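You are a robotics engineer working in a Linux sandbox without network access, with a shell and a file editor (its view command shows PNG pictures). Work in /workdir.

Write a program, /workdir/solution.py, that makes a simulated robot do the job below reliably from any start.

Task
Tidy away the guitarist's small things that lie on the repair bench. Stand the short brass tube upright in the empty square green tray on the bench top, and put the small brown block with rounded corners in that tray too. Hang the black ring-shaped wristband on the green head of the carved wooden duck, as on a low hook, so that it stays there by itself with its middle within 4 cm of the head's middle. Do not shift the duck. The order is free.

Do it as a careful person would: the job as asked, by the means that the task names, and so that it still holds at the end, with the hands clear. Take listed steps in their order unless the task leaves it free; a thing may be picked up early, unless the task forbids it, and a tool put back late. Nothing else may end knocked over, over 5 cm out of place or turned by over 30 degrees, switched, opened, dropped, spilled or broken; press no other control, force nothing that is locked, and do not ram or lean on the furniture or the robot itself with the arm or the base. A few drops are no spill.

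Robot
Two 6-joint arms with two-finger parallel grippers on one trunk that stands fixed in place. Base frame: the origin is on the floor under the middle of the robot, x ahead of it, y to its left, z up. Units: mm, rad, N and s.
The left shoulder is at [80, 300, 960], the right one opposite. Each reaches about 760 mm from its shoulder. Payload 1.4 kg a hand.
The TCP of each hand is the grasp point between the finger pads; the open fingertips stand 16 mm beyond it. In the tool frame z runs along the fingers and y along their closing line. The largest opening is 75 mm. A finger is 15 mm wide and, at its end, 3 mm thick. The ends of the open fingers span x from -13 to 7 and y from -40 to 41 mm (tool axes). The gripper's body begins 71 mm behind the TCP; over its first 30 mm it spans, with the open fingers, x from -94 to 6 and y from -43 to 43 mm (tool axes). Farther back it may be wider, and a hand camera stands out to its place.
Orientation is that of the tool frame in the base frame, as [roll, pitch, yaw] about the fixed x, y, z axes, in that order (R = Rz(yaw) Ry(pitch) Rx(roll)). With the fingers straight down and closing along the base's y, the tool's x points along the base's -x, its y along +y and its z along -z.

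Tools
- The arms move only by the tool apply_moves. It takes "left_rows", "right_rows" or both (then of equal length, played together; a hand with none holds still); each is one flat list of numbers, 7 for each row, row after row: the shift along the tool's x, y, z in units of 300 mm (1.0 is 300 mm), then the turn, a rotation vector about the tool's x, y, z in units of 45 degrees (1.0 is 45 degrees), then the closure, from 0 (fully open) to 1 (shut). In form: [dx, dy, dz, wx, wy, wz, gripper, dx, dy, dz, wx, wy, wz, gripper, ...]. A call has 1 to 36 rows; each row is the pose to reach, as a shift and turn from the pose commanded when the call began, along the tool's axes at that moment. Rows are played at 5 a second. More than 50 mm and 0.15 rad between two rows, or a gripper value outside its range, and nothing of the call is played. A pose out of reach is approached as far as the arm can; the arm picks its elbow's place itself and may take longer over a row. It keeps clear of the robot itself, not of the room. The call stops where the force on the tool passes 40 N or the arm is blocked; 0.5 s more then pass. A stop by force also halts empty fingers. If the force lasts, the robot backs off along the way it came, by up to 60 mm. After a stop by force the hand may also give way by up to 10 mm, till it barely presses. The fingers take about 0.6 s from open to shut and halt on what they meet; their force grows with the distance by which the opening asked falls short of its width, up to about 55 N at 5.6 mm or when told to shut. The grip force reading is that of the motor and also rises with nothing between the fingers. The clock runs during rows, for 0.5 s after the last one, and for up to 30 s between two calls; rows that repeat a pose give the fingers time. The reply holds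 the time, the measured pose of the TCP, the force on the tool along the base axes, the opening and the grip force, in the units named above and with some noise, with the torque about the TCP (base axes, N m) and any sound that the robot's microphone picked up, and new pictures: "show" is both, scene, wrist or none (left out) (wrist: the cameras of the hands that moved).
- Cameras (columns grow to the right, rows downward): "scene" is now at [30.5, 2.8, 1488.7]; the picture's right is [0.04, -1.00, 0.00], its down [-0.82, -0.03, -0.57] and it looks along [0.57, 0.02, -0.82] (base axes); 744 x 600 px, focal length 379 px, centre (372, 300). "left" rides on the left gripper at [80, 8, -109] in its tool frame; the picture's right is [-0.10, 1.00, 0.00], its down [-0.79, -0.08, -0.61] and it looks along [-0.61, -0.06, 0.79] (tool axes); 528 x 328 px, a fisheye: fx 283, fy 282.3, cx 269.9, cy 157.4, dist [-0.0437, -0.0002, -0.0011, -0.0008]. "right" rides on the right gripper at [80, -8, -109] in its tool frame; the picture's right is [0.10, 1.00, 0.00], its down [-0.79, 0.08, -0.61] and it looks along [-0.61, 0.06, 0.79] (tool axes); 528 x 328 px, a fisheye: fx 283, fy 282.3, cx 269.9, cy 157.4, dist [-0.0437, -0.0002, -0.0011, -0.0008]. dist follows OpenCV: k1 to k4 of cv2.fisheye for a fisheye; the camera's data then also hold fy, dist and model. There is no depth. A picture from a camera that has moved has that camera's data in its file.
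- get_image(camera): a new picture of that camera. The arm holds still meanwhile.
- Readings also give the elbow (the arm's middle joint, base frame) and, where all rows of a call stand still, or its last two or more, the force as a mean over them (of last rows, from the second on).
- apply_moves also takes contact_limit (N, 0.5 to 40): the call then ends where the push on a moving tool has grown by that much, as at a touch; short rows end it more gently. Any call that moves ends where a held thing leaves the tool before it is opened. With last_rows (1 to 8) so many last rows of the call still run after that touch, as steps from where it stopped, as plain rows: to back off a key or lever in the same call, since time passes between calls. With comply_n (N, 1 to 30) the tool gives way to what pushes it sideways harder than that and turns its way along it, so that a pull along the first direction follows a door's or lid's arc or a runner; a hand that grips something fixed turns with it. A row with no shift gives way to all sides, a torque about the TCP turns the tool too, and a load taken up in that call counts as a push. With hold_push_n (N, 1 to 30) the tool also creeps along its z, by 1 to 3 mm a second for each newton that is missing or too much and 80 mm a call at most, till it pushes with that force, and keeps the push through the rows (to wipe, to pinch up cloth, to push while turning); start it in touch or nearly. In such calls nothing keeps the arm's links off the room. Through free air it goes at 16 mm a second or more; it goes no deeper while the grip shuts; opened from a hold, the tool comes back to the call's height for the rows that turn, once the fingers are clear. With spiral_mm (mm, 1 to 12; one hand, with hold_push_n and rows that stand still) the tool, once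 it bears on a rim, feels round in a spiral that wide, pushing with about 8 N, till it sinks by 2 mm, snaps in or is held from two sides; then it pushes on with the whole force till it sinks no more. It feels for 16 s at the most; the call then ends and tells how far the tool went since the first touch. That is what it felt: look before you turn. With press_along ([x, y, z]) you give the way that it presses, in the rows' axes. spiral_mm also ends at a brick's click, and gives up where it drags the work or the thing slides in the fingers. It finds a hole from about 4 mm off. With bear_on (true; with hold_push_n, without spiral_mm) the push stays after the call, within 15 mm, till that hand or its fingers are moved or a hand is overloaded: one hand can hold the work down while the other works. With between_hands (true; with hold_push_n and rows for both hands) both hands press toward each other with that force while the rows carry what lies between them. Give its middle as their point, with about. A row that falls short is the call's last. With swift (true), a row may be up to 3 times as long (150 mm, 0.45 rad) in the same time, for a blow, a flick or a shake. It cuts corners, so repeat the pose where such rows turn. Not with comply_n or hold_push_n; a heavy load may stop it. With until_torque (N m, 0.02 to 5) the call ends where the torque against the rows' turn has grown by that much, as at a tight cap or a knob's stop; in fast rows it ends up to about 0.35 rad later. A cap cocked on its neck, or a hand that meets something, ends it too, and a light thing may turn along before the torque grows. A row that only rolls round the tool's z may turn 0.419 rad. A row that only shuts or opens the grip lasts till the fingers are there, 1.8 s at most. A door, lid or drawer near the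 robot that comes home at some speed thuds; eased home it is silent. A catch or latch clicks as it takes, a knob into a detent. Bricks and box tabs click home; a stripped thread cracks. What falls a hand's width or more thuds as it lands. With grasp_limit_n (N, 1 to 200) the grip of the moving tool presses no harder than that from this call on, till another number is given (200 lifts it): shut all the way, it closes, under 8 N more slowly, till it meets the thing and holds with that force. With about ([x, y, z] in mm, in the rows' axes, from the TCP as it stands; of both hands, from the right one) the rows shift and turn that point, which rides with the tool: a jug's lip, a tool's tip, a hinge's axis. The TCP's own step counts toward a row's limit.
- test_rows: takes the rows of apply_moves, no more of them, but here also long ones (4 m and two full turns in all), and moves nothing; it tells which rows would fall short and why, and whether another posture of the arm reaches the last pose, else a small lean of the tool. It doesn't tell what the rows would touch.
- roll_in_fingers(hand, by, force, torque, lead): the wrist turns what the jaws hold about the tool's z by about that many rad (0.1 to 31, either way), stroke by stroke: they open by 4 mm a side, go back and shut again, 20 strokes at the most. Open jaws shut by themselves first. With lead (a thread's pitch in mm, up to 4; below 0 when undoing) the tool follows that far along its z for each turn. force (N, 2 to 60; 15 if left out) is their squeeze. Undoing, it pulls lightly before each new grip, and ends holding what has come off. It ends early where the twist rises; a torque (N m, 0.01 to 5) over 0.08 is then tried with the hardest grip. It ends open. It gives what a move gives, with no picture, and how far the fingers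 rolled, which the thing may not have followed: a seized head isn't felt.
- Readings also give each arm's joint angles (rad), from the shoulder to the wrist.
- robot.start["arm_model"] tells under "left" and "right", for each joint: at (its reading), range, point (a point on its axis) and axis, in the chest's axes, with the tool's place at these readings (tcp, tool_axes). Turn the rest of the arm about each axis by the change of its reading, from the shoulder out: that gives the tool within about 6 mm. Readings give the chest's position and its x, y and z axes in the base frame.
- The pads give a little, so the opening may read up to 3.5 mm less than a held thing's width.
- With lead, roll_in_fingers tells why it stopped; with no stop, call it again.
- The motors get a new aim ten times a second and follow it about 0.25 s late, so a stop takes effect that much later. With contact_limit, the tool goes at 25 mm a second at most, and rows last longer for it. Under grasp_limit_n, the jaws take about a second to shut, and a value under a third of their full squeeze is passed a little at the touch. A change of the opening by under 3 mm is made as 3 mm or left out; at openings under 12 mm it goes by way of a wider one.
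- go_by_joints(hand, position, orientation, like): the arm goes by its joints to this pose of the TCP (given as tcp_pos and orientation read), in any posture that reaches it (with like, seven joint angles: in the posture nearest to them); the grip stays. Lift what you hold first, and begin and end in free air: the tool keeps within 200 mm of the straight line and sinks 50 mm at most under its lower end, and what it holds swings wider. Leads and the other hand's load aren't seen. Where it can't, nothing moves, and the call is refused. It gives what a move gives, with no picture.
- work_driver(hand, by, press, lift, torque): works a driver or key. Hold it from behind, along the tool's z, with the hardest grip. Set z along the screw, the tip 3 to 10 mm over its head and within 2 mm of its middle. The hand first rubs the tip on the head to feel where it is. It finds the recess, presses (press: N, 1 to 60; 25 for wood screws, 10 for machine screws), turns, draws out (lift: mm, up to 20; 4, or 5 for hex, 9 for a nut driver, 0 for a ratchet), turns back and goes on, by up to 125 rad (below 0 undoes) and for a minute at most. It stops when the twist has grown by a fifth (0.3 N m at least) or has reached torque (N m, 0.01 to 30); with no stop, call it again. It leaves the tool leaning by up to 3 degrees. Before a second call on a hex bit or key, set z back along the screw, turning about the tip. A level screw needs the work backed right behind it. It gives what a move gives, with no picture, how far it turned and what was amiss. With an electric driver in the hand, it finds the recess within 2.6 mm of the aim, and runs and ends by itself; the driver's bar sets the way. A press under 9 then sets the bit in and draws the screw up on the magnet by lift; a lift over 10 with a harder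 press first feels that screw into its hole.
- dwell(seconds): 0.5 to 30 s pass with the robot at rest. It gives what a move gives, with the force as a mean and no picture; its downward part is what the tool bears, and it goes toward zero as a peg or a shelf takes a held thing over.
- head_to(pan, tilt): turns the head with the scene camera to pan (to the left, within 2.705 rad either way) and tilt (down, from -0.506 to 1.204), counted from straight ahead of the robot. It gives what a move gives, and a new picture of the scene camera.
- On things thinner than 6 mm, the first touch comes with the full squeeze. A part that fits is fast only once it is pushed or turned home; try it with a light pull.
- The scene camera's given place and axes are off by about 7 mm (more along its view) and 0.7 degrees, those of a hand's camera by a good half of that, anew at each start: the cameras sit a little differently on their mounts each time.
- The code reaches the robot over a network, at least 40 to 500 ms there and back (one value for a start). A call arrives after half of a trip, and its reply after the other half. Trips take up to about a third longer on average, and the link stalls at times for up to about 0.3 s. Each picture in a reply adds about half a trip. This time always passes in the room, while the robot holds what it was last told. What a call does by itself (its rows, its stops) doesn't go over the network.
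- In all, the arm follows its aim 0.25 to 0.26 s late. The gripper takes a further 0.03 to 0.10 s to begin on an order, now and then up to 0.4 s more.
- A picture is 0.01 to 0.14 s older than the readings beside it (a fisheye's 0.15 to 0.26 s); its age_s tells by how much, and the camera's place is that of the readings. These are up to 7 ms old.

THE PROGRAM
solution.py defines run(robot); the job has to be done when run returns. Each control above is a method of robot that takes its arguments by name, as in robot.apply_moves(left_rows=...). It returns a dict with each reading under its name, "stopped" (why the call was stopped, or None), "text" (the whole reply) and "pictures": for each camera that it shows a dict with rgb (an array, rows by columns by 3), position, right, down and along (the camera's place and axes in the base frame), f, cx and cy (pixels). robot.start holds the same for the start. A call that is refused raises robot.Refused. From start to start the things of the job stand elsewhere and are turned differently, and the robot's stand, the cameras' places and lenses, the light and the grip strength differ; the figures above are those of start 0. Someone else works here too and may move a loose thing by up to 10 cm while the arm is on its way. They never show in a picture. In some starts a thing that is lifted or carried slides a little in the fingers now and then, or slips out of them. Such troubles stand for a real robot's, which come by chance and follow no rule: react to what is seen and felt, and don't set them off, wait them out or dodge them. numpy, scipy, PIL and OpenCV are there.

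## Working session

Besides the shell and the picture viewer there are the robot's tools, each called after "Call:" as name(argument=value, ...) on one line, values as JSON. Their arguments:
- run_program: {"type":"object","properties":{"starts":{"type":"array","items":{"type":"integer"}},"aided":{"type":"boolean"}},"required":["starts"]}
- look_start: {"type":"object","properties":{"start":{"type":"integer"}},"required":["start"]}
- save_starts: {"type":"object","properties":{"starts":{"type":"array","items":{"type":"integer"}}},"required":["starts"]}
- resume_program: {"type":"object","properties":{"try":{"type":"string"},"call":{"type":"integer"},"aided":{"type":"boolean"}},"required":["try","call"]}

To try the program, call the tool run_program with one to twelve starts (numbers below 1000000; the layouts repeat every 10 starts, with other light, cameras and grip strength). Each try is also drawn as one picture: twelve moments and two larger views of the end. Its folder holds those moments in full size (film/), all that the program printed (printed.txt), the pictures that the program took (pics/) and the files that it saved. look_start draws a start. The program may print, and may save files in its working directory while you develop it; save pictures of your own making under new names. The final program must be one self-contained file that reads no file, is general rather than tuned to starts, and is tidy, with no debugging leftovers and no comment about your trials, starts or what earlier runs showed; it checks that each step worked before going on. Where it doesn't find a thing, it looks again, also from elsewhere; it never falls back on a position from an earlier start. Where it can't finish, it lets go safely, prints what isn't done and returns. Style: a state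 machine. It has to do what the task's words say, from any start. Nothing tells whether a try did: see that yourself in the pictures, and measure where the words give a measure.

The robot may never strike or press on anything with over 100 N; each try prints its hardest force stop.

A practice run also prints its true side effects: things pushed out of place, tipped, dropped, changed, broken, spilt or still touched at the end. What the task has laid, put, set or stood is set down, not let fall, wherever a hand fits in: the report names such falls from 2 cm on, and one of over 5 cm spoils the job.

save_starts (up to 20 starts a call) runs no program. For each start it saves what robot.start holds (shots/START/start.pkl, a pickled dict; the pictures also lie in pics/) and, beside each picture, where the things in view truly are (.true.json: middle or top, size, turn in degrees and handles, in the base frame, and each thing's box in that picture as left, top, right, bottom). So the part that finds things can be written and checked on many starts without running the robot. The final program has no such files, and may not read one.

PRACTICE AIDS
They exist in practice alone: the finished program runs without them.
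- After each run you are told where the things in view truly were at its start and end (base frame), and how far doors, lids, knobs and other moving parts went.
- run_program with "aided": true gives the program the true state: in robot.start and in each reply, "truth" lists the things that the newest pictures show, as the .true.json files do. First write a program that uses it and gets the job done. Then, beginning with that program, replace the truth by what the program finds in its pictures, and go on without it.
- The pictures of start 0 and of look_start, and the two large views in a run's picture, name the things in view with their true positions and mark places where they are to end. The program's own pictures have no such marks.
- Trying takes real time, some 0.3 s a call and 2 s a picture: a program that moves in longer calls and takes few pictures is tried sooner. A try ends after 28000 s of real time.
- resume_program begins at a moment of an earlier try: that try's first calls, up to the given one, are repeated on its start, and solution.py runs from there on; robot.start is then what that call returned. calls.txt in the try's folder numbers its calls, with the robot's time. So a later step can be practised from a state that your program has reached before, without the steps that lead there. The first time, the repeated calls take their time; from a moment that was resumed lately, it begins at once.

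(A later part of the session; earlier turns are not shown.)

View /workdir/w/z.png

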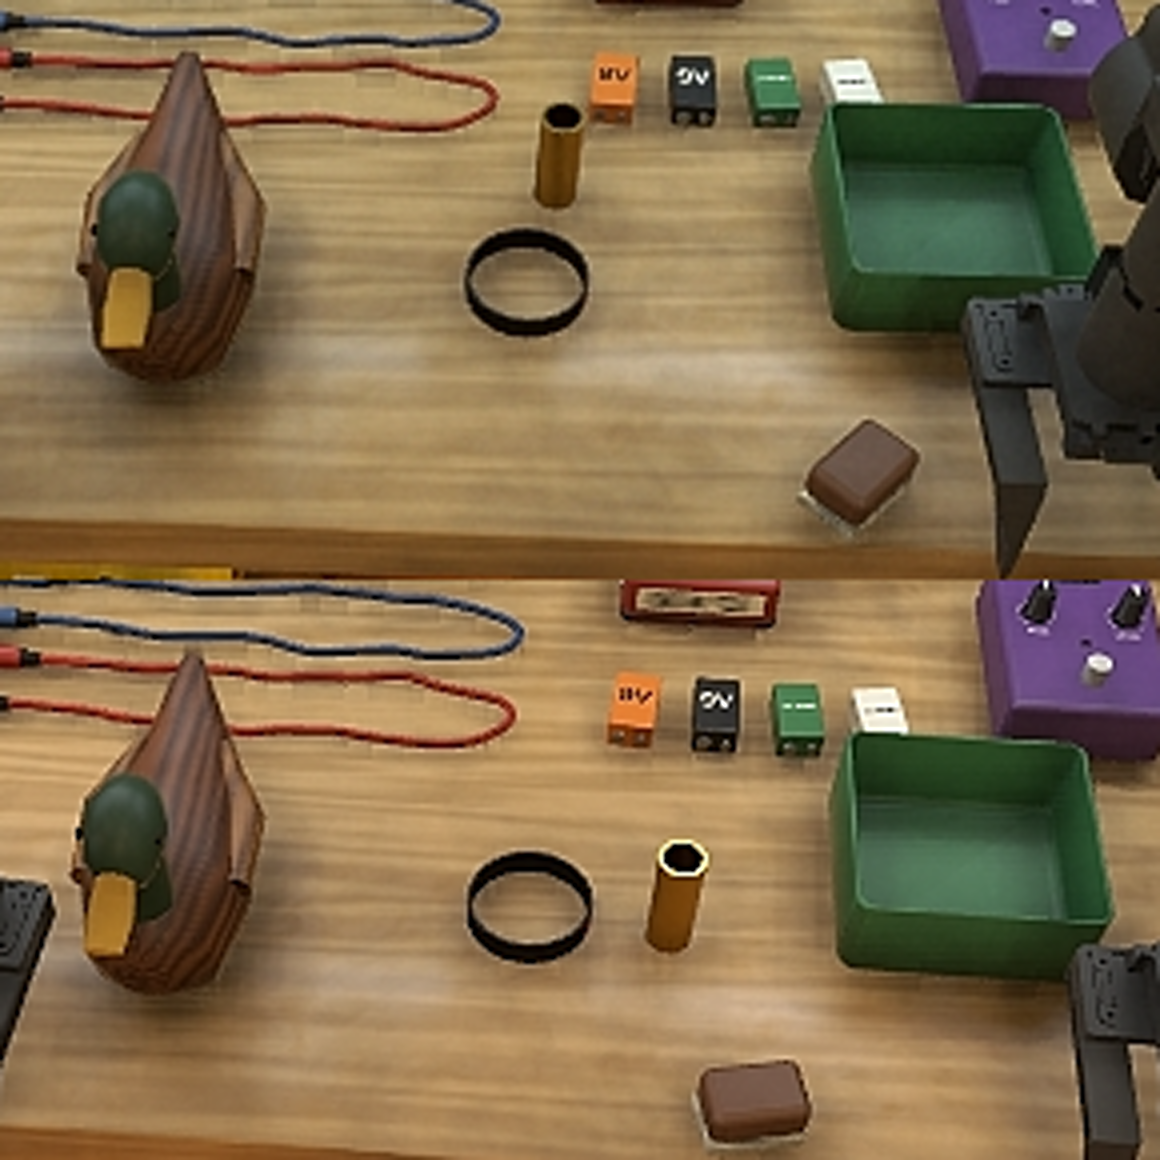

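View /workdir/w/z2.png

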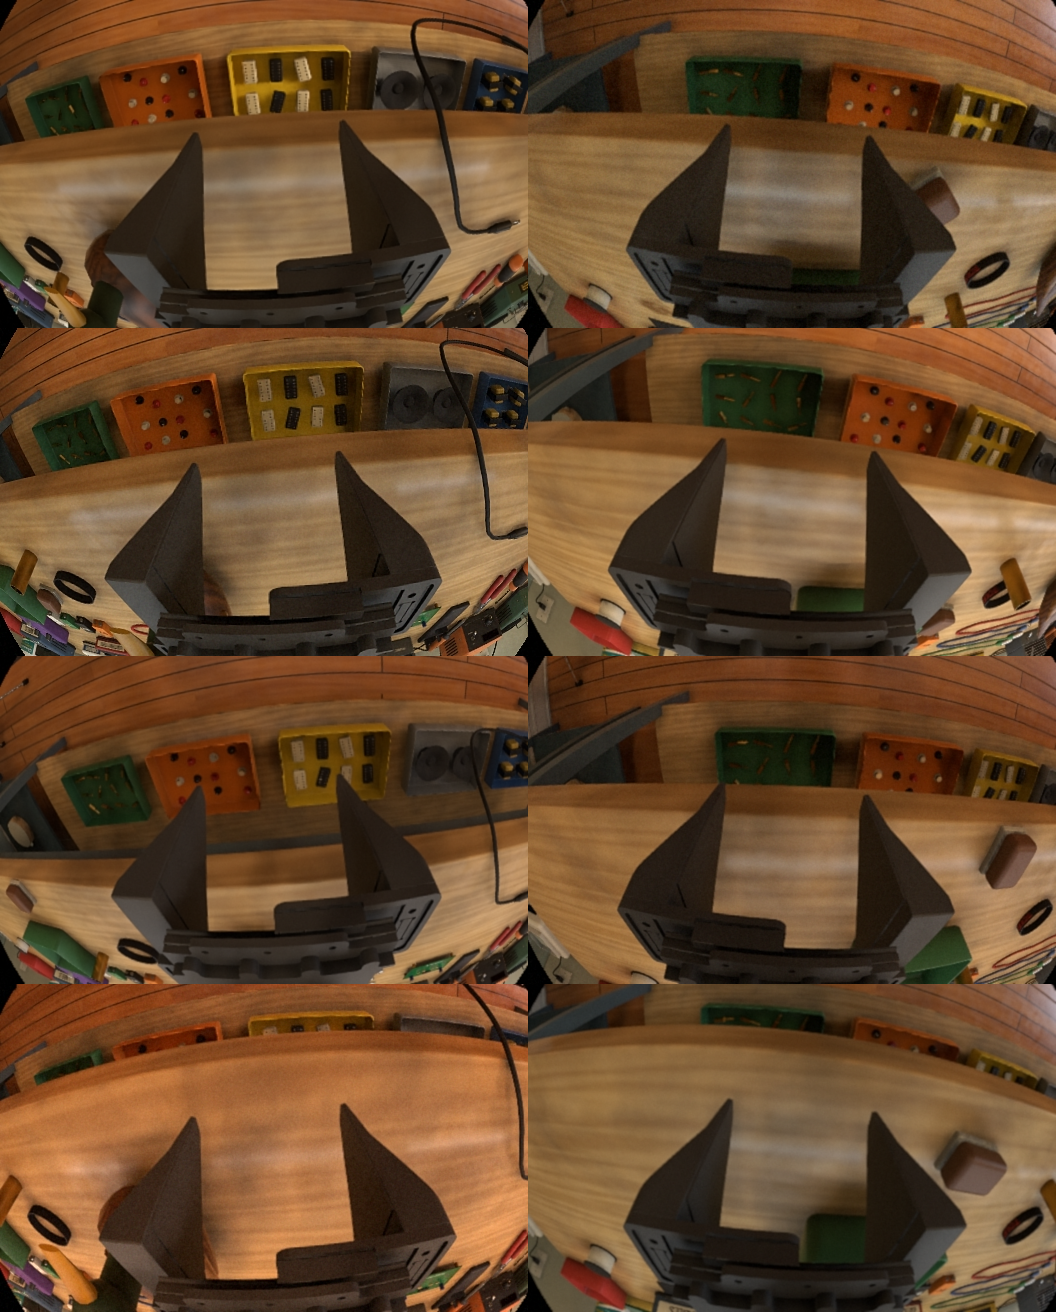

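Call:
look_start(start=0)

```text
time_s: 0.0
left_tcp_pos: [397.6, 299.6, 886.0]
left_orientation: [3.136, 0.004, 3.134]
left_ft_force: [-0.4, -0.1, 1.1]
left_torque: [0.03, -0.01, 0.0]
left_grip_width: 75.0
left_finger_force: 0.1
left_joint angles: [0.005, 0.464, 0.0, 1.627, 1.047, 1.576, -0.003]
left_elbow: [198.1, 298.9, 1196.0]
right_tcp_pos: [398.9, -300.7, 884.7]
right_orientation: [3.136, 0.008, -3.141]
right_ft_force: [0.9, 0.3, -0.9]
right_torque: [0.02, -0.02, 0.01]
right_grip_width: 75.0
right_finger_force: 0.1
right_joint angles: [-0.003, 0.466, 0.0, 1.628, 1.038, 1.566, -0.003]
right_elbow: [199.0, -300.9, 1196.0]
chest position: [0.2, -0.1, 959.8]
chest axes: [[1.0, 0.0, 0.0], [0.0, 1.0, 0.0], [0.0, 0.0, 1.0]]
head pan, tilt: [0.038, 0.963]
pictures: runs/002_start0/pics/000_scene.png, runs/002_start0/pics/000_right.png, runs/002_start0/pics/000_left.png
```

```bash
cd /workdir; cat > w/kin.py <<'E'
import numpy as np
from scipy.spatial.transform import Rotation as Rot
def rot(v): return Rot.from_rotvec(v).as_matrix()
def rpy(o): return Rot.from_euler('xyz',o).as_matrix()
def hand_axes(heading,lean,roll=0.0):
    """Fingers lean from straight down towards the heading; roll is about the fingers."""
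    return rot([0,0,heading])@rot([0,-lean,0])@np.diag([-1.,1,-1])@rot([0,0,roll])
class Kin:
    def __init__(s,start,side):
        m=start['arm_model'][side]; idx=[0,1,3,4,5,6]
        s.c=np.array(start['chest position']); 
        s.at=np.array(m['at'])[idx]; s.rng=np.array(m['range'])[idx]
        s.pt=np.array(m['point'])[idx]+s.c; s.ax=np.array(m['axis'])[idx]; s.ax/=np.linalg.norm(s.ax,axis=1)[:,None]
        s.tcp=np.array(m['tcp'])+s.c; s.R0=Rot.from_matrix(np.array(m['tool_axes']).T).as_matrix()
    def fk(s,q):
        R=np.eye(3);t=np.zeros(3);P=[];A=[]
        for i in range(6):
            P.append(R@s.pt[i]+t);A.append(R@s.ax[i])
            Q=rot(s.ax[i]*(q[i]-s.at[i])); t=t+R@(s.pt[i]-Q@s.pt[i]); R=R@Q
        return R@s.tcp+t,R@s.R0,np.array(P),np.array(A)
    def ik(s,p,R,q=None):
        q=s.at.copy() if q is None else q.copy()
        for it in range(60):
            pp,RR,P,A=s.fk(q)
            e=np.r_[(p-pp)/200,Rot.from_matrix(R@RR.T).as_rotvec()]
            if np.abs(e).max()<1e-4: break
            J=np.vstack([np.cross(A,pp-P).T/200,A.T])
            dq=J.T@np.linalg.solve(J@J.T+1e-3*np.eye(6),e)
            q=np.clip(q+dq*min(1,0.4/np.abs(dq).max()),s.rng[:,0],s.rng[:,1])
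        return q,np.linalg.norm(e)*200
E
cat > w/t1.py <<'E'
import sys,pickle; sys.path.insert(0,'w')
from kin import *
np.set_printoptions(precision=2,suppress=True)
st=pickle.load(open('shots/0/start.pkl','rb'))
K={s:Kin(st,s) for s in ('left','right')}
k=K['left']; print([np.linalg.norm(k.pt[i+1]-k.pt[i]) for i in range(5)])
for side,name,p in [('right','tube',[654,-26,890]),('right','tube',[654,-26,990]),('right','tray',[620,-220,890]),('right','tray',[620,-170,980]),('right','blk',[625,-93,868]),('right','blk',[450,-200,868]),('left','band',[580,-10,865]),('left','band',[580,-70,865]),('left','duck',[510,150,1030]),('left','duck',[460,200,970])]:
    k=K[side]; p=np.array(p,float); h=np.arctan2(p[1]-k.pt[0][1],p[0]-k.pt[0][0])
    print(side,name,p,'heading',round(np.degrees(h)))
    for lean in range(0,80,10):
        q,e=k.ik(p,hand_axes(h,np.radians(lean)))
        if e<1: print('    ',lean,q)
E
python3 w/t1.py
```

```text
[np.float64(45.528232998876625), np.float64(264.0356225966488), np.float64(252.19660981067926), np.float64(83.8481961642586), np.float64(52.96130663040704)]
right tube [654. -26. 890.] heading 25
     50 [ 0.43  1.03  0.85  0.39  1.57 -0.  ]
     60 [ 0.43  0.9   1.21 -0.02  1.57 -0.  ]
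     70 [ 0.43  0.86  1.44 -0.38  1.57 -0.  ]
right tube [654. -26. 990.] heading 25
     60 [ 0.43  0.84  0.93  0.33  1.57 -0.  ]
     70 [ 0.43  0.72  1.26 -0.07  1.57 -0.  ]
right tray [ 620. -220.  890.] heading 8
     30 [0.14 0.93 0.88 0.81 1.57 0.  ]
     40 [0.14 0.74 1.28 0.42 1.57 0.  ]
     50 [ 0.14  0.63  1.56  0.07  1.57 -0.  ]
     60 [ 0.14  0.58  1.78 -0.27  1.57 -0.  ]
     70 [ 0.14  0.58  1.95 -0.61  1.57 -0.  ]
right tray [ 620. -170.  980.] heading 13
     40 [ 0.23  0.78  0.85  0.81  1.57 -0.  ]
     50 [ 0.23  0.59  1.26  0.41  1.57 -0.  ]
     60 [ 0.23  0.48  1.55  0.06  1.57 -0.  ]
     70 [ 0.23  0.43  1.77 -0.28  1.57 -0.  ]
right blk [625. -93. 868.] heading 20
     40 [ 0.35  0.93  1.03  0.48  1.57 -0.  ]
     50 [ 0.35  0.8   1.37  0.1   1.57 -0.  ]
     60 [ 0.35  0.74  1.6  -0.25  1.57 -0.  ]
     70 [ 0.35  0.74  1.77 -0.59  1.57 -0.  ]
right blk [ 450. -200.  868.] heading 14
     0 [0.25 0.74 1.25 1.15 1.57 0.  ]
     10 [0.25 0.57 1.53 0.87 1.57 0.  ]
     20 [0.25 0.42 1.77 0.61 1.57 0.  ]
     30 [0.25 0.29 1.99 0.34 1.57 0.  ]
     40 [0.25 0.19 2.2  0.05 1.57 0.  ]
     50 [ 0.25  0.14  2.39 -0.26  1.57  0.  ]
     60 [ 0.25  0.14  2.56 -0.6   1.57  0.  ]
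     70 [ 0.25  0.23  2.69 -1.    1.57 -0.  ]
left band [580. -10. 865.] heading -31
     40 [0.54 0.95 1.   0.49 1.57 0.  ]
     50 [0.54 0.82 1.35 0.11 1.57 0.  ]
     60 [ 0.54  0.76  1.58 -0.25  1.57  0.  ]
     70 [ 0.54  0.76  1.75 -0.59  1.57  0.  ]
left band [580. -70. 865.] heading -35
     40 [0.62 1.2  0.53 0.72 1.57 0.  ]
     50 [0.62 0.96 1.08 0.23 1.57 0.  ]
     60 [ 0.62  0.88  1.37 -0.15  1.57  0.  ]
     70 [ 0.62  0.86  1.56 -0.5   1.57  0.  ]
left duck [ 510.  150. 1030.] heading -18
     30 [0.32 0.51 1.01 1.09 1.57 0.  ]
     40 [0.32 0.32 1.36 0.76 1.57 0.  ]
     50 [0.32 0.18 1.64 0.45 1.57 0.  ]
     60 [0.32 0.07 1.88 0.14 1.57 0.  ]
     70 [ 0.32  0.    2.09 -0.17  1.57  0.  ]
left duck [460. 200. 970.] heading -14
     10 [0.24 0.58 1.1  1.29 1.57 0.  ]
     20 [0.24 0.38 1.4  1.01 1.57 0.  ]
     30 [0.24 0.22 1.66 0.74 1.57 0.  ]
     40 [0.24 0.08 1.89 0.47 1.57 0.  ]
     50 [ 0.24 -0.03  2.1   0.2   1.57  0.  ]
     60 [ 0.24 -0.11  2.3  -0.1   1.57  0.  ]
     70 [ 0.24 -0.14  2.48 -0.42  1.57  0.  ]
```

```bash
cd /workdir; cat > w/base.py <<'E'
import pickle
class Arm:
    def __init__(s,robot,side,log):
        s.r=robot;s.side=side;s.log=log;s.kin=Kin(robot.start,side);s.take(robot.start);s.cp,s.cR=s.p.copy(),s.R.copy();s.g=0.0
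    def take(s,rep):
        s.rep=rep;s.p=np.array(rep[s.side+'_tcp_pos']);s.R=rpy(rep[s.side+'_orientation'])
    def move(s,p,R,g=None,speed=35,hold=1,tag='',**kw):
        g=s.g if g is None else g
        p=np.array(p,float)
        d=s.cR.T@(p-s.cp);w=Rot.from_matrix(s.cR.T@R).as_rotvec()
        n=int(max(1,np.ceil(np.linalg.norm(d)/speed),np.ceil(np.linalg.norm(w)/0.12)))
        rows=[]
        for i in list(range(1,n+1))+[n]*hold: rows+=list(d*i/n/300)+list(w*i/n/(np.pi/4))+[g]
        rep=s.r.apply_moves(**{s.side+'_rows':[float(x) for x in rows]},**kw)
        s.take(rep);s.g=g
        s.cp,s.cR=p,R
        if rep['stopped']: s.cp,s.cR=s.p.copy(),s.R.copy()
        print(tag,s.side,'t',rep['time_s'],'cmd',np.round(p,1),'err',np.round(s.p-p,1),np.round(np.degrees(Rot.from_matrix(s.R@R.T).as_rotvec()),2),'F',rep[s.side+'_ft_force'],'w',rep[s.side+'_grip_width'],rep[s.side+'_finger_force'],rep['stopped'])
        s.log.append((tag,s.side,p,R,rep))
        return rep
    def pic(s,tag,cam=None):
        rep=s.r.get_image(camera=cam or s.side); s.log.append((tag,s.side,s.cp,s.cR,rep)); return rep
    def heading(s,p): return np.arctan2(p[1]-s.kin.pt[0][1],p[0]-s.kin.pt[0][0])
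E
cat > w/e1.py <<'E'
def run(robot):
    log=[]
    L=Arm(robot,'left',log);Rr=Arm(robot,'right',log)
    d=np.radians
    L.move([370,300,1030],hand_axes(0,d(10)),tag='up'); print(L.rep['text'])
    Rr.move([370,-300,1030],hand_axes(0,d(10)),tag='up')
    rep=robot.head_to(pan=0.0,tilt=0.9); log.append(('head','left',None,None,rep)); print(rep['text'])
    # hands look at each other
    L.move([330,60,1100],hand_axes(0,d(90)),tag='show')
    Rr.move([290,-130,1110],hand_axes(d(75),d(55)),tag='see',hold=3,show='both')
    L.move([330,60,1100],hand_axes(0,d(90)),g=1,tag='show shut',hold=3)
    Rr.pic('see shut')
    L.move([330,60,1100],hand_axes(0,d(90),d(90)),g=0,tag='show rolled',hold=3,show='scene')
    Rr.pic('see rolled')
    L.move([330,60,1100],hand_axes(0,d(90),d(-90)),g=0,tag='show rolled',hold=3,show='scene')
    Rr.pic('see rolled2')
    L.move([330,300,1100],hand_axes(0,d(40)),tag='back')
    Rr.move([400,-100,1040],hand_axes(d(40),d(45)),tag='duck0',hold=3,show='wrist')
    Rr.move([500,30,1000],hand_axes(d(70),d(45)),tag='duck1',hold=3,show='both')
    Rr.move([500,80,1010],hand_axes(d(70),d(45)),tag='duck2',hold=3,show='wrist')
    Rr.move([440,80,1020],hand_axes(d(40),d(45)),tag='duck3',hold=3,show='wrist')
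    Rr.move([370,-300,1030],hand_axes(0,d(10)),tag='up')
    L.move([400,180,1040],hand_axes(d(-15),d(40)),tag='duck4',hold=3,show='wrist')
    L.move([480,160,1040],hand_axes(d(-15),d(40)),tag='duck5',hold=3,show='both')
    L.move([510,150,1060],hand_axes(d(-15),d(25)),tag='duck6',hold=3,show='wrist')
    L.move([490,220,1030],hand_axes(d(-60),d(40)),tag='duck7',hold=3,show='wrist')
    L.move([490,30,1030],hand_axes(d(-35),d(40)),tag='band0',hold=3,show='wrist')
    L.move([540,-10,930],hand_axes(d(-35),d(40)),tag='band1',hold=3,show='both')
    L.move([560,-25,900],hand_axes(d(-35),d(40)),tag='band2',hold=3,show='both')
    L.move([490,30,1030],hand_axes(d(-35),d(40)),tag='band0',hold=3)
    pickle.dump(log,open('log.pkl','wb'))
E
cat w/kin.py w/base.py w/e1.py > solution.py
```

```text
(no output)
```

Call:
run_program(starts=[0], aided=true)

```text
start 0: the program ran to its end; ended at 59 s after 25 calls; force stops 0; side effects: none; picture: runs/003_start0/film.png
truly, at the start (base frame, mm): brass slide middle [654.0, -57.0, 880.0], turned -162.0 degrees; green tested tray top [620.0, -270.0, 853.0], turned 0.0 degrees; felt waxing block middle [452.0, -204.0, 865.0], turned 136.0 degrees; wristband middle [580.0, -40.0, 857.0], turned 0.0 degrees; carved duck middle [563.0, 150.0, 918.0], turned 0.0 degrees; green tested tray middle [620.0, -270.0, 875.0], turned 0.0 degrees; red instrument lead plug middle [710.0, 298.0, 857.0], turned 0.0 degrees; guitar lead far plug middle [555.0, 578.0, 857.0], turned -1.0 degrees; rechargeable battery middle [734.0, -236.0, 859.0], turned 99.0 degrees; fuzz pedal foot button middle [748.0, -350.0, 897.0], slid to -0.0 (shut 0.0, open 3.0); red instrument lead far plug middle [750.0, 288.0, 857.0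], turned 0.0 degrees; rechargeable battery middle [734.0, -188.0, 859.0], turned 94.0 degrees; nine volt battery middle [734.0, -140.0, 859.0], turned 89.0 degrees; red instrument lead middle [730.0, 124.0, 854.0]; blue instrument lead plug middle [785.0, 298.0, 857.0], turned 0.0 degrees; fuzz pedal middle [790.0, -350.0, 870.0], turned -90.0 degrees
truly, at the end (base frame, mm): brass slide middle [654.0, -57.0, 880.0], turned -162.0 degrees; green tested tray top [620.0, -270.0, 853.0], turned 0.0 degrees; felt waxing block middle [452.0, -204.0, 865.0], turned 136.0 degrees; wristband middle [580.0, -40.0, 857.0], turned 0.0 degrees; carved duck middle [563.0, 150.0, 918.0], turned 0.0 degrees; green tested tray middle [620.0, -270.0, 875.0], turned 0.0 degrees; red instrument lead middle [730.0, 124.0, 854.0]; nine volt battery middle [734.0, -93.0, 859.0], turned 84.0 degrees; nine volt battery middle [734.0, -140.0, 859.0], turned 89.0 degrees; rechargeable battery middle [734.0, -188.0, 859.0], turned 94.0 degrees; blue instrument lead middle [804.0, 124.0, 854.0]; red instrument lead plug middle [710.0, 298.0, 857.0], turned 0.0 degrees; rechargeable battery middle [734.0, -236.0, 859.0], turned 99.0 degrees; fuzz pedal foot button middle [748.0, -350.0, 897.0], slid to -0.0 (shut 0.0, open 3.0); red instrument lead far plug middle [750.0, 288.0, 857.0], turned 0.0 degrees; blue instrument lead plug middle [785.0, 298.0, 857.0], turned 0.0 degrees
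truly, parts that move: fuzz pedal foot button slides from 0 (shut) to 3 (open) mm: -0 at the start, -0 to -0 on the way, -0 at the end; fuzz pedal fuzz knob turns from 0 (shut) to 270 (open) degrees: 135 at the start, 135 to 135 on the way, 135 at the end; fuzz pedal level knob turns from 0 (shut) to 270 (open) degrees: 135 at the start, 135 to 135 on the way, 135 at the end; battery tester test button slides from 0 (shut) to 3 (open) mm: -0 at the start, -0 to -0 on the way, -0 at the end
ht_finger_force: 0.1
right_joint angles: [-0.003, 0.18, 0.0, 1.426, 1.375, 1.567, -0.002]
right_elbow: [126.8, -300.0, 1220.0]
chest position: [0.2, -0.1, 959.8]
chest axes: [[1.0, 0.0, 0.0], [0.0, 1.0, 0.0], [0.0, 0.0, 1.0]]
head pan, tilt: [0.002, 0.899]
show left t 8.1 cmd [ 330.   60. 1100.] err [0.9 0.9 5. ] [-0.62  0.    0.  ] F [1.1, 1.0, 1.0] w 75.0 0.0 None
see right t 12.0 cmd [ 290. -130. 1110.] err [ 2.8 -2.3 -0.7] [-0.31  0.38 -0.59] F [3.2, -0.9, 2.3] w 75.0 0.2 None
show shut left t 13.9 cmd [ 330.   60. 1100.] err [0.7 0.9 4.7] [-0.58 -0.21  0.  ] F [0.6, 0.9, 2.4] w 0.0 40.6 None
show rolled left t 18.2 cmd [ 330.   60. 1100.] err [0.9 1.1 2.7] [-0.69 -0.28  0.13] F [0.3, 0.4, 2.2] w 75.0 0.0 None
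show rolled left t 25.1 cmd [ 330.   60. 1100.] err [-0.1 -1.   3.3] [ 0.17 -0.22 -0.13] F [-0.3, -0.8, 2.1] w 75.0 0.0 None
back left t 29.2 cmd [ 330.  300. 1100.] err [-1.2 -2.1 -1.4] [-0.38 -0.22 -0.23] F [-2.1, -0.7, -3.0] w 75.0 0.1 None
duck0 right t 31.6 cmd [ 400. -100. 1040.] err [-2.3 -3.  -0.9] [-0.01  0.24  0.23] F [-3.2, -2.2, -1.3] w 75.0 0.0 None
duck1 right t 34.0 cmd [ 500.   30. 1000.] err [ 2.6 -3.6  3.6] [ 0.02 -0.55 -0.81] F [-6.8, -3.4, -3.3] w 75.0 0.0 None
duck2 right t 35.7 cmd [ 500.   80. 1010.] err [0.1 0.4 5.7] [ 0.43 -0.61  0.19] F [-7.9, -6.4, -4.4] w 75.0 0.1 None
duck3 right t 38.0 cmd [ 440.   80. 1020.] err [ 2.7  0.3 -0.7] [-0.08  0.19  0.49] F [4.5, 4.6, 2.6] w 75.0 0.0 None
up right t 41.3 cmd [ 370. -300. 1030.] err [-0.7  1.4 -0.8] [ 0.03 -0.6  -0.2 ] F [-3.4, 1.1, -1.5] w 75.0 0.0 None
duck4 left t 43.6 cmd [ 400.  180. 1040.] err [-2.1  0.1  3.1] [-0.26 -0.04 -0.19] F [-2.4, 1.0, -0.7] w 75.0 0.0 None
duck5 left t 45.5 cmd [ 480.  160. 1040.] err [-1.8 -0.2  1.3] [-0.17 -0.36  0.24] F [-5.3, 0.9, -3.2] w 75.0 0.1 None
duck6 left t 47.5 cmd [ 510.  150. 1060.] err [-0.3 -1.2  0.9] [-0.22 -0.69 -0.23] F [-3.1, 1.1, -2.0] w 75.0 0.0 None
duck7 left t 50.2 cmd [ 490.  220. 1030.] err [ 2.6 -0.9 -1.1] [0.02 0.09 0.43] F [3.1, 0.4, 0.5] w 75.0 0.0 None
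band0 left t 52.7 cmd [ 490.   30. 1030.] err [-1.7 -1.3  1.9] [-0.12 -0.05 -0.27] F [-4.3, 3.1, -3.1] w 75.0 0.0 None
band1 left t 54.8 cmd [540. -10. 930.] err [-2.1  3.   3. ] [ 0.18  0.37 -0.1 ] F [-5.1, 3.4, -1.1] w 75.0 0.0 None
band2 left t 56.5 cmd [560. -25. 900.] err [-0.7  3.4  3.3] [ 0.11  0.28 -0.04] F [-6.8, 4.2, -0.2] w 75.0 0.1 None
band0 left t 58.9 cmd [ 490.   30. 1030.] err [ 2.3 -1.3 -2.8] [0.12 0.2  0.17] F [5.5, -4.2, 2.4] w 75.0 0.0 None
```

```bash
cd /workdir; ls runs/003_start0 runs/003_start0/pics runs/003_start0/film; cat runs/003_start0/calls.txt | cut -c1-150 | head -30; head -24 runs/003_start0/printed.txt
```

```text
runs/003_start0:
calls.txt
film
film.png
log.pkl
pics
printed.txt
solution.py

runs/003_start0/film:
00_0s.png
01_5s.png
02_12s.png
03_18s.png
04_25s.png
05_32s.png
06_41s.png
07_45s.png
08_53s.png
09_55s.png
10_57s.png
11_59s.png

runs/003_start0/pics:
000_left.json
000_left.png
000_right.json
000_right.png
000_scene.json
000_scene.png
003_scene.json
003_scene.png
005_right.json
005_right.png
005_scene.json
005_scene.png
007_right.json
007_right.png
008_scene.json
008_scene.png
009_right.json
009_right.png
010_scene.json
010_scene.png
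011_right.json
011_right.png
013_right.json
013_right.png
015_right.json
015_right.png
015_scene.json
015_scene.png
016_right.json
016_right.png
017_right.json
017_right.png
020_left.json
020_left.png
021_left.json
021_left.png
021_scene.json
021_scene.png
022_left.json
022_left.png
023_left.json
023_left.png
024_left.json
024_left.png
026_left.json
026_left.png
026_scene.json
026_scene.png
027_left.json
027_left.png
027_scene.json
027_scene.png
1 1.8 s apply_moves
2 3.6 s apply_moves
3 4.8 s head_to
4 8.1 s apply_moves
5 12.0 s apply_moves
6 13.9 s apply_moves
7 14.1 s get_image
8 18.2 s apply_moves
9 18.4 s get_image
10 25.1 s apply_moves
11 25.3 s get_image
12 29.2 s apply_moves
13 31.6 s apply_moves
14 34.0 s apply_moves
15 35.7 s apply_moves
16 38.0 s apply_moves
17 41.3 s apply_moves
18 43.6 s apply_moves
19 45.5 s apply_moves
20 47.5 s apply_moves
21 50.2 s apply_moves
22 52.7 s apply_moves
23 54.8 s apply_moves
24 56.5 s apply_moves
25 58.9 s apply_moves
up left t 1.8 cmd [ 370.  300. 1030.] err [ 1.8  0.3 -5.9] [ 0.09  0.89 -0.08] F [2.6, 0.1, -0.6] w 75.0 0.1 None
time_s: 1.8
left_tcp_pos: [371.8, 300.3, 1024.1]
left_orientation: [3.14, 0.159, 3.14]
left_ft_force: [2.6, 0.1, -0.6]
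left_torque: [-0.04, -0.05, -0.04]
left_grip_width: 75.0
left_finger_force: 0.1
left_joint angles: [0.0, 0.188, 0.0, 1.426, 1.367, 1.573, -0.002]
left_elbow: [130.0, 300.1, 1218.9]
right_tcp_pos: [398.9, -300.8, 884.7]
right_orientation: [3.136, 0.01, -3.141]
right_ft_force: [0.2, 0.1, 0.0]
right_torque: [0.02, -0.01, 0.0]
right_grip_width: 75.0
right_finger_force: 0.1
right_joint angles: [-0.005, 0.466, 0.0, 1.628, 1.038, 1.566, -0.005]
right_elbow: [199.0, -300.9, 1196.0]
left joints allow a turn about the tool's z of: [2.094, -2.094]
chest position: [0.2, -0.1, 959.8]
chest axes: [[1.0, 0.0, 0.0], [0.0, 1.0, 0.0], [0.0, 0.0, 1.0]]
head pan, tilt: [0.038, 0.963]
up right t 3.6 cmd [ 370. -300. 1030.] err [-1.  -0.6 -3.6] [ 0.09  1.   -0.08] F [1.1, 0.6, -0.8] w 75.0 0.1 None
time_s: 4.8
```

View /workdir/runs/003_start0/film.png

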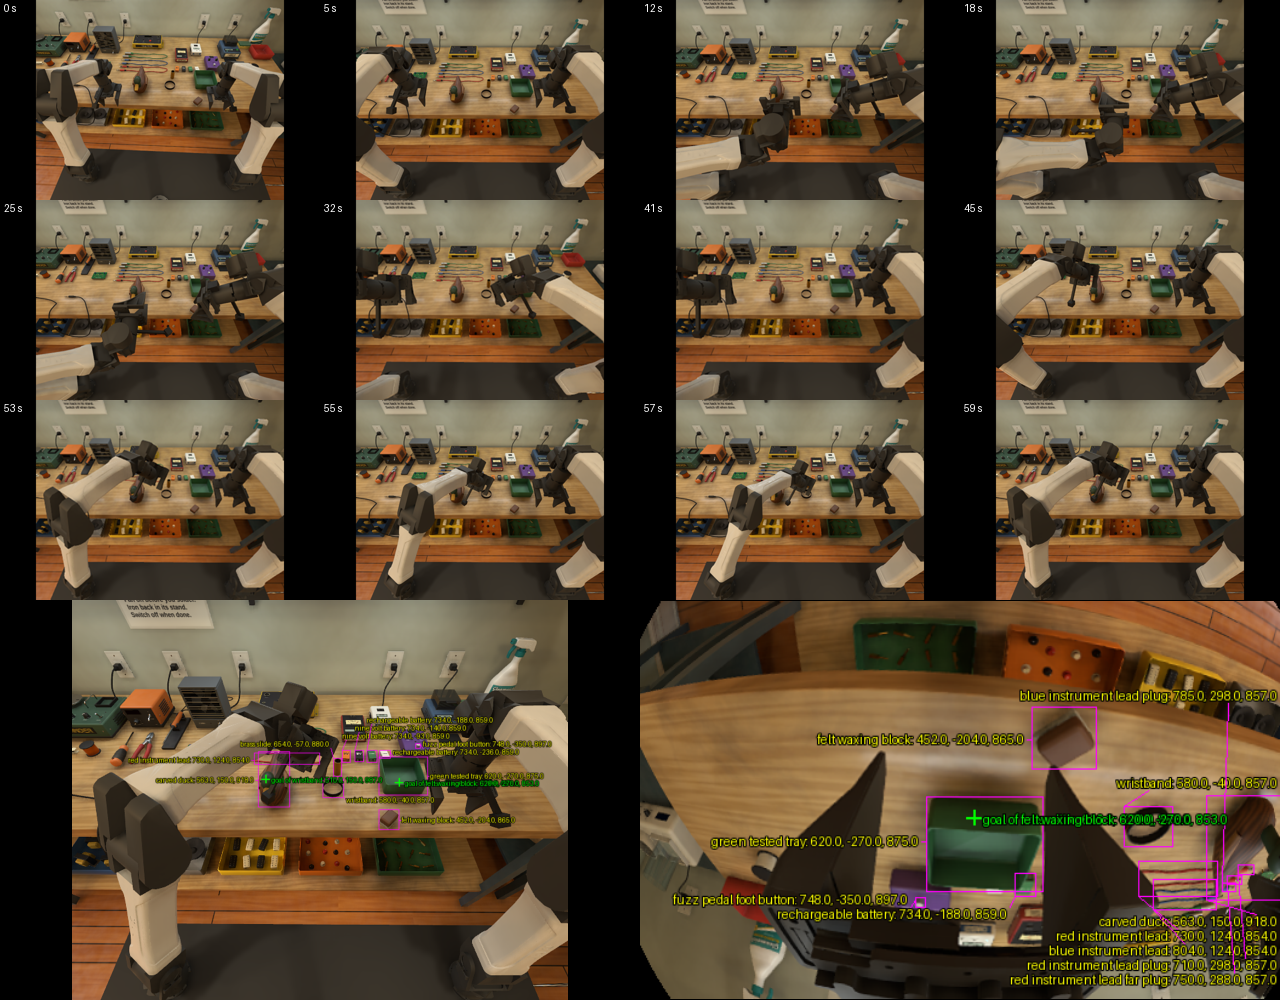

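```bash
cd /workdir; cat > w/sheet.py <<'E'
import sys,cv2,numpy as np,os
def sheet(files,out,cols=3,scale=1.0,flip=True):
    ims=[]
    for f in files:
        im=cv2.imread(f)
        if 'scene' not in f and flip: im=im[::-1,::-1].copy()
        if 'scene' in f: im=im[110:438,108:636].copy()
        im=cv2.resize(im,None,fx=scale,fy=scale,interpolation=cv2.INTER_CUBIC)
        cv2.putText(im,os.path.basename(f)[:-4],(4,14),0,0.5,(255,255,255),1)
        ims.append(im)
    while len(ims)%cols: ims.append(np.zeros_like(ims[0]))
    cv2.imwrite(out,np.vstack([np.hstack(ims[i:i+cols]) for i in range(0,len(ims),cols)]))
if __name__=='__main__':
    d=sys.argv[1]; cols=int(sys.argv[2]); sc=float(sys.argv[3])
    sheet([f'{d}/pics/{n}.png' for n in sys.argv[4:]],'w/sheet.png',cols,sc)
E
python3 w/sheet.py runs/003_start0 3 1 013_right 015_right 016_right 017_right 020_left 021_left 022_left 023_left 024_left 026_left 027_left 027_scene; cp w/sheet.png w/s1.png;  python3 w/sheet.py runs/003_start0 3 1 005_right 007_right 009_right 011_right 008_scene 010_scene
```

```text
(no output)
```

View /workdir/w/s1.png

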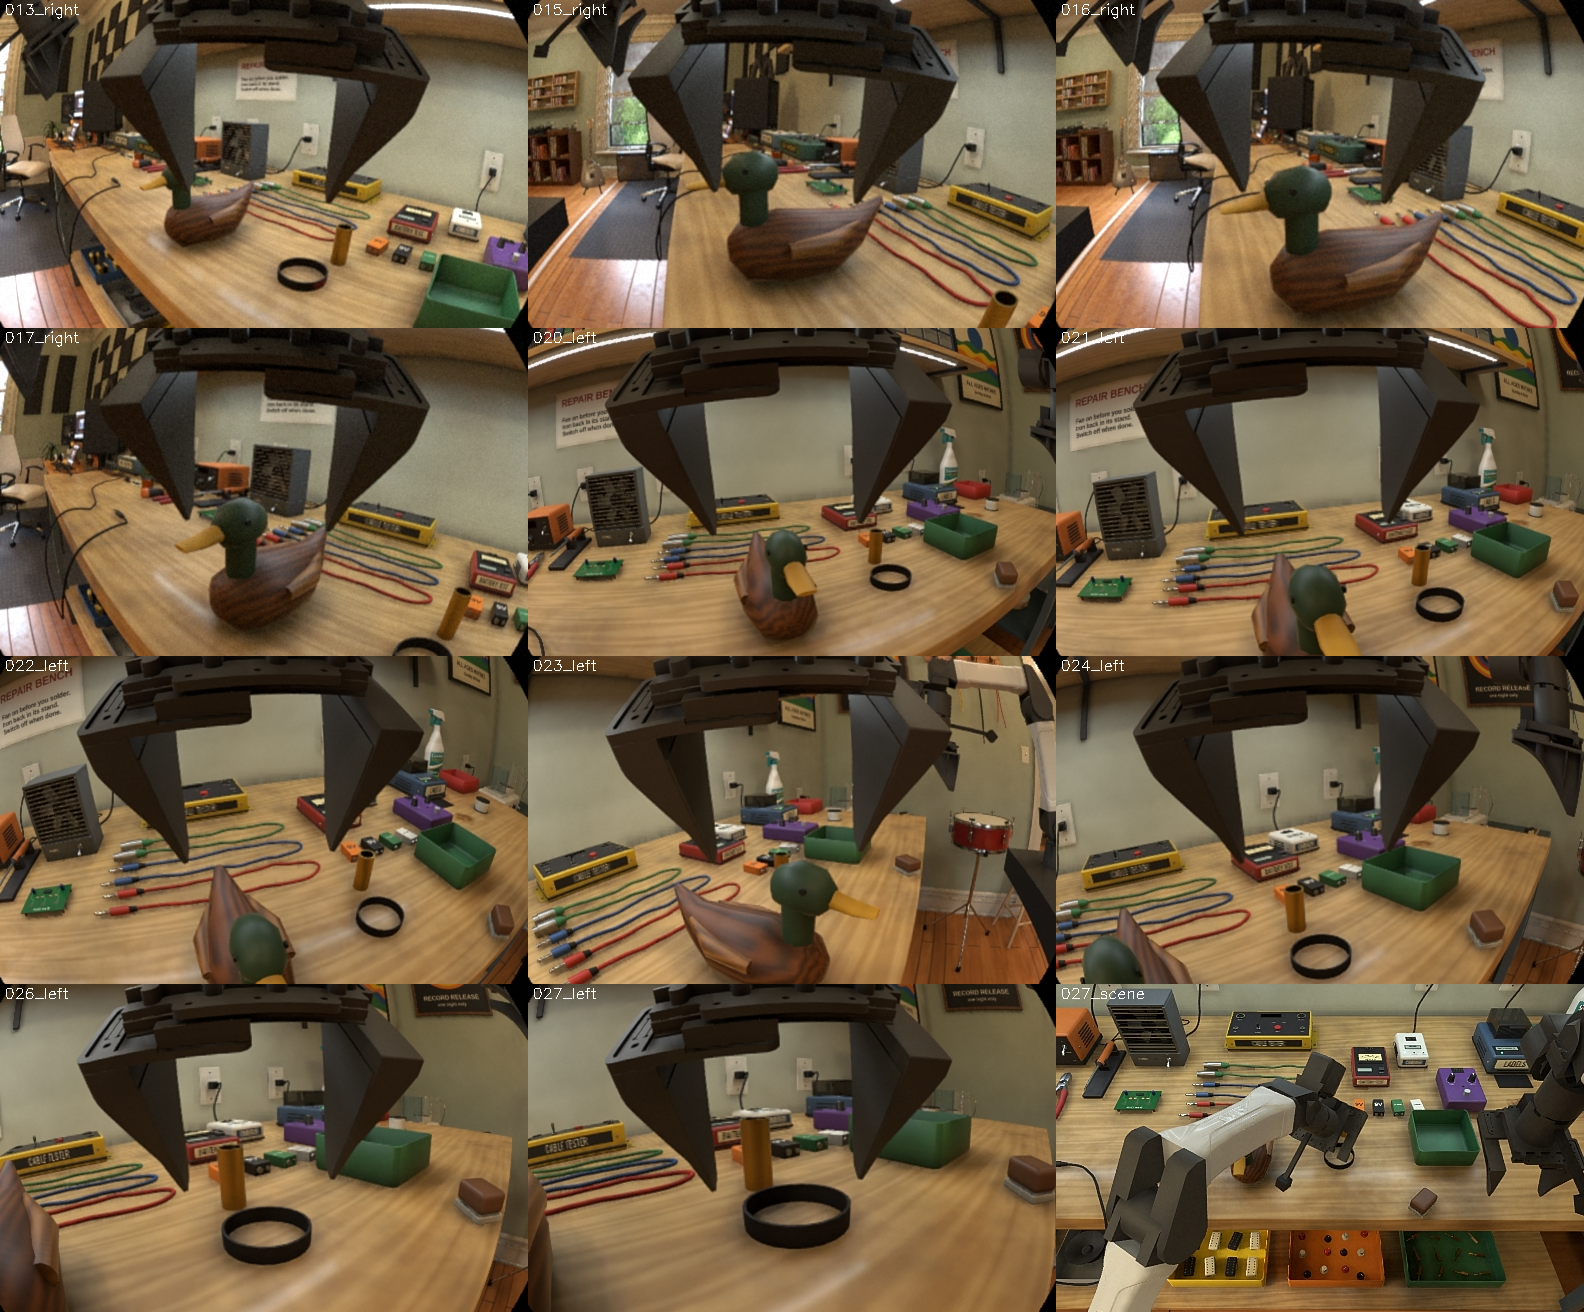

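View /workdir/w/sheet.png

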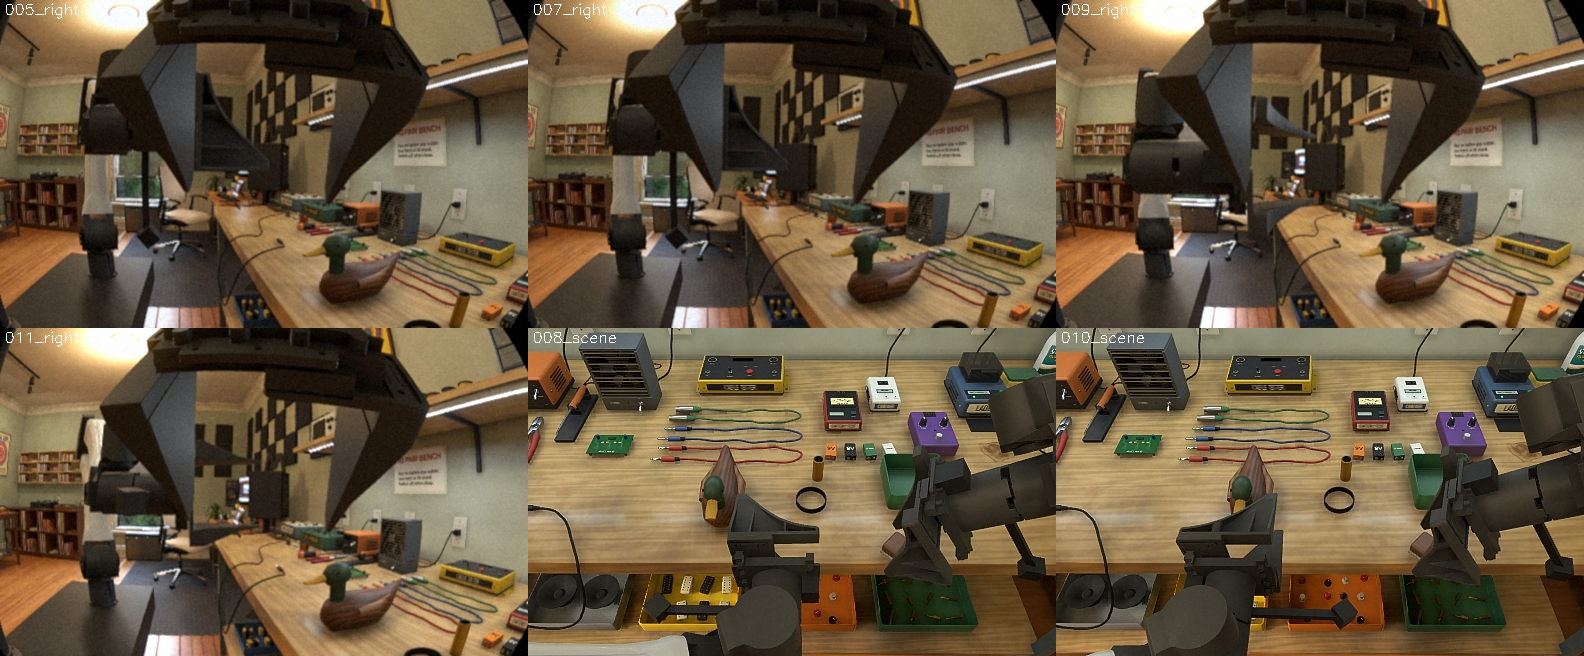

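```bash
cd /workdir; cat > w/cam.py <<'E'
import numpy as np
class Cam:
    def __init__(s,pic):
        s.p=np.array(pic['position'],float); s.R=np.array([pic['right'],pic['down'],pic['along']],float).T
        u,_,vt=np.linalg.svd(s.R); s.R=u@vt
        s.f=np.array([pic['f'],pic.get('fy',pic['f'])]); s.c=np.array([pic['cx'],pic['cy']]); s.k=pic.get('dist'); s.rgb=pic['rgb']
    def proj(s,P):
        X=(np.asarray(P,float)-s.p)@s.R
        if s.k is None: return X[...,:2]/X[...,2:]*s.f+s.c
        r=np.hypot(X[...,0],X[...,1]); t=np.arctan2(r,X[...,2]); t2=t*t
        td=t*(1+t2*(s.k[0]+t2*(s.k[1]+t2*(s.k[2]+t2*s.k[3]))))
        return X[...,:2]*(td/np.maximum(r,1e-9))[...,None]*s.f+s.c
    def ray(s,uv):
        m=(np.asarray(uv,float)-s.c)/s.f
        if s.k is None: X=np.concatenate([m,np.ones(m.shape[:-1]+(1,))],-1)
        else:
            td=np.hypot(m[...,0],m[...,1]); t=td.copy()
            for _ in range(8):
                t2=t*t; t=td/(1+t2*(s.k[0]+t2*(s.k[1]+t2*(s.k[2]+t2*s.k[3]))))
            X=np.concatenate([m*(np.sin(t)/np.maximum(td,1e-9))[...,None],np.cos(t)[...,None]],-1)
        X=X@s.R.T; return X/np.linalg.norm(X,axis=-1,keepdims=True)
E
cat > w/t2.py <<'E'
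import sys,pickle,cv2; sys.path.insert(0,'w')
from kin import *; from cam import *
log=pickle.load(open('runs/003_start0/log.pkl','rb'))
def get(tag,cam,i=0): return [l for l in log if l[0]==tag and cam in l[4].get('pictures',{})][i]
def planeview(cam,o,ax,ay,xr,yr,sc=4):
    xs=np.arange(xr[0],xr[1],1/sc); ys=np.arange(yr[1],yr[0],-1/sc)
    P=o+xs[None,:,None]*ax+ys[:,None,None]*ay
    uv=cam.proj(P).astype(np.float32)
    im=cv2.remap(cam.rgb[...,::-1].copy(),uv[...,0]-.5,uv[...,1]-.5,cv2.INTER_CUBIC)
    im=(255*(im/255.)**0.7).astype(np.uint8)
    for x in range(int(np.ceil(xr[0]/20))*20,xr[1],20):
        cv2.line(im,(int((x-xr[0])*sc),0),(int((x-xr[0])*sc),im.shape[0]),(255,255,0),1); cv2.putText(im,str(x),(int((x-xr[0])*sc)+2,12),0,0.4,(0,0,255),1)
    for y in range(int(np.ceil(yr[0]/20))*20,yr[1],20):
        cv2.line(im,(0,int((yr[1]-y)*sc)),(im.shape[1],int((yr[1]-y)*sc)),(255,255,0),1); cv2.putText(im,str(y),(2,int((yr[1]-y)*sc)-2),0,0.4,(0,0,255),1)
    return im
if __name__=='__main__':
    ims=[]
    for i in (0,1):
        l=get('show rolled','scene',i); rep=l[4]; p=np.array(rep['left_tcp_pos']); R=rpy(rep['left_orientation'])
        ims.append(planeview(Cam(rep['pictures']['scene']),p,R[:,0],R[:,2],(-130,120),(-220,40),3))
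    cv2.imwrite('w/z.png',np.hstack(ims))
    ims=[]
    for t,c in (('duck2','right'),('duck7','left'),('duck1','right'),('duck3','right')):
        ims.append(planeview(Cam(get(t,c)[4]['pictures'][c]),np.array([0,150,0.]),np.array([1.,0,0]),np.array([0,0,1.]),(420,600),(880,1010),4))
    cv2.imwrite('w/z2.png',np.vstack([np.hstack(ims[:2]),np.hstack(ims[2:])]))
    st=pickle.load(open('shots/0/start.pkl','rb'))
    for side in ('left','right'):
        k=Kin(st,side)
        for l in log:
            if l[1]==side and l[2] is not None and l[0].startswith(('duck','band','show')):
                q=np.array(l[4][side+'_joint angles'])[[0,1,3,4,5,6]]; p,R,_,_=k.fk(q)
                print(side,l[0],np.round(p-l[4][side+'_tcp_pos'],1),np.round(np.degrees(Rot.from_matrix(R@rpy(l[4][side+'_orientation']).T).as_rotvec()),2),np.round(q-k.ik(l[2],l[3],q)[0],3))
E
python3 w/t2.py
```

```text
left show [-0.1 -0.2 -0.2] [-0.06 -0.    0.01] [-0.005 -0.009 -0.014  0.022 -0.004  0.012]
left show shut [0.3 0.1 0.2] [-0.1  -0.04  0.07] [-0.005 -0.008 -0.009  0.005 -0.003  0.002]
left show rolled [ 0.4  0.  -0.1] [-0.03 -0.04  0.  ] [-0.005 -0.003 -0.002 -0.011 -0.003 -0.002]
left show rolled [ 0.2 -0.1  0.3] [-0.06  0.    0.08] [ 0.001 -0.001 -0.01   0.003  0.    -0.009]
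left duck4 [ 0.6 -0.1 -0.3] [-0.02 -0.03  0.08] [-0.001 -0.007 -0.004  0.008 -0.005  0.001]
left duck5 [ 0.3 -0.6 -0.2] [-0.06 -0.05 -0.06] [ 0.003 -0.011  0.013 -0.009  0.003  0.006]
left duck6 [ 0.  -0.4 -0.1] [ 0.08 -0.06  0.04] [ 0.004 -0.062  0.123 -0.014  0.002  0.   ]
left duck7 [ 0.4 -0.1 -0.3] [0.   0.03 0.03] [ 0.003  0.01  -0.009 -0.006  0.005  0.012]
left band0 [0.2 0.2 0.2] [-0.06 -0.    0.08] [ 0.003 -0.004 -0.001  0.003 -0.002  0.001]
left band1 [0.5 0.1 0. ] [-0.03 -0.07 -0.01] [-0.004 -0.01   0.002  0.014 -0.004 -0.004]
left band2 [0.8 0.2 0.7] [-0.08 -0.04 -0.04] [-0.007 -0.007 -0.005  0.016 -0.007 -0.005]
left band0 [ 0.2 -0.2 -0.1] [-0.02 -0.08  0.02] [ 0.001  0.014 -0.01  -0.001  0.003  0.003]
right duck0 [ 0.2 -0.3 -0.2] [-0.05  0.05  0.01] [-0.008 -0.008  0.009  0.005 -0.009 -0.008]
right duck1 [ 0.1 -0.3 -0.2] [-0.12  0.03  0.08] [-0.006 -0.008  0.001 -0.001  0.009  0.001]
right duck2 [ 0.4 -0.7 -0. ] [ 0.02  0.06 -0.05] [-0.002 -0.005 -0.009  0.003 -0.003 -0.003]
right duck3 [ 0.2 -0.4 -0.5] [-0.06  0.04 -0.08] [-0.007  0.013 -0.017  0.008 -0.011 -0.009]
```

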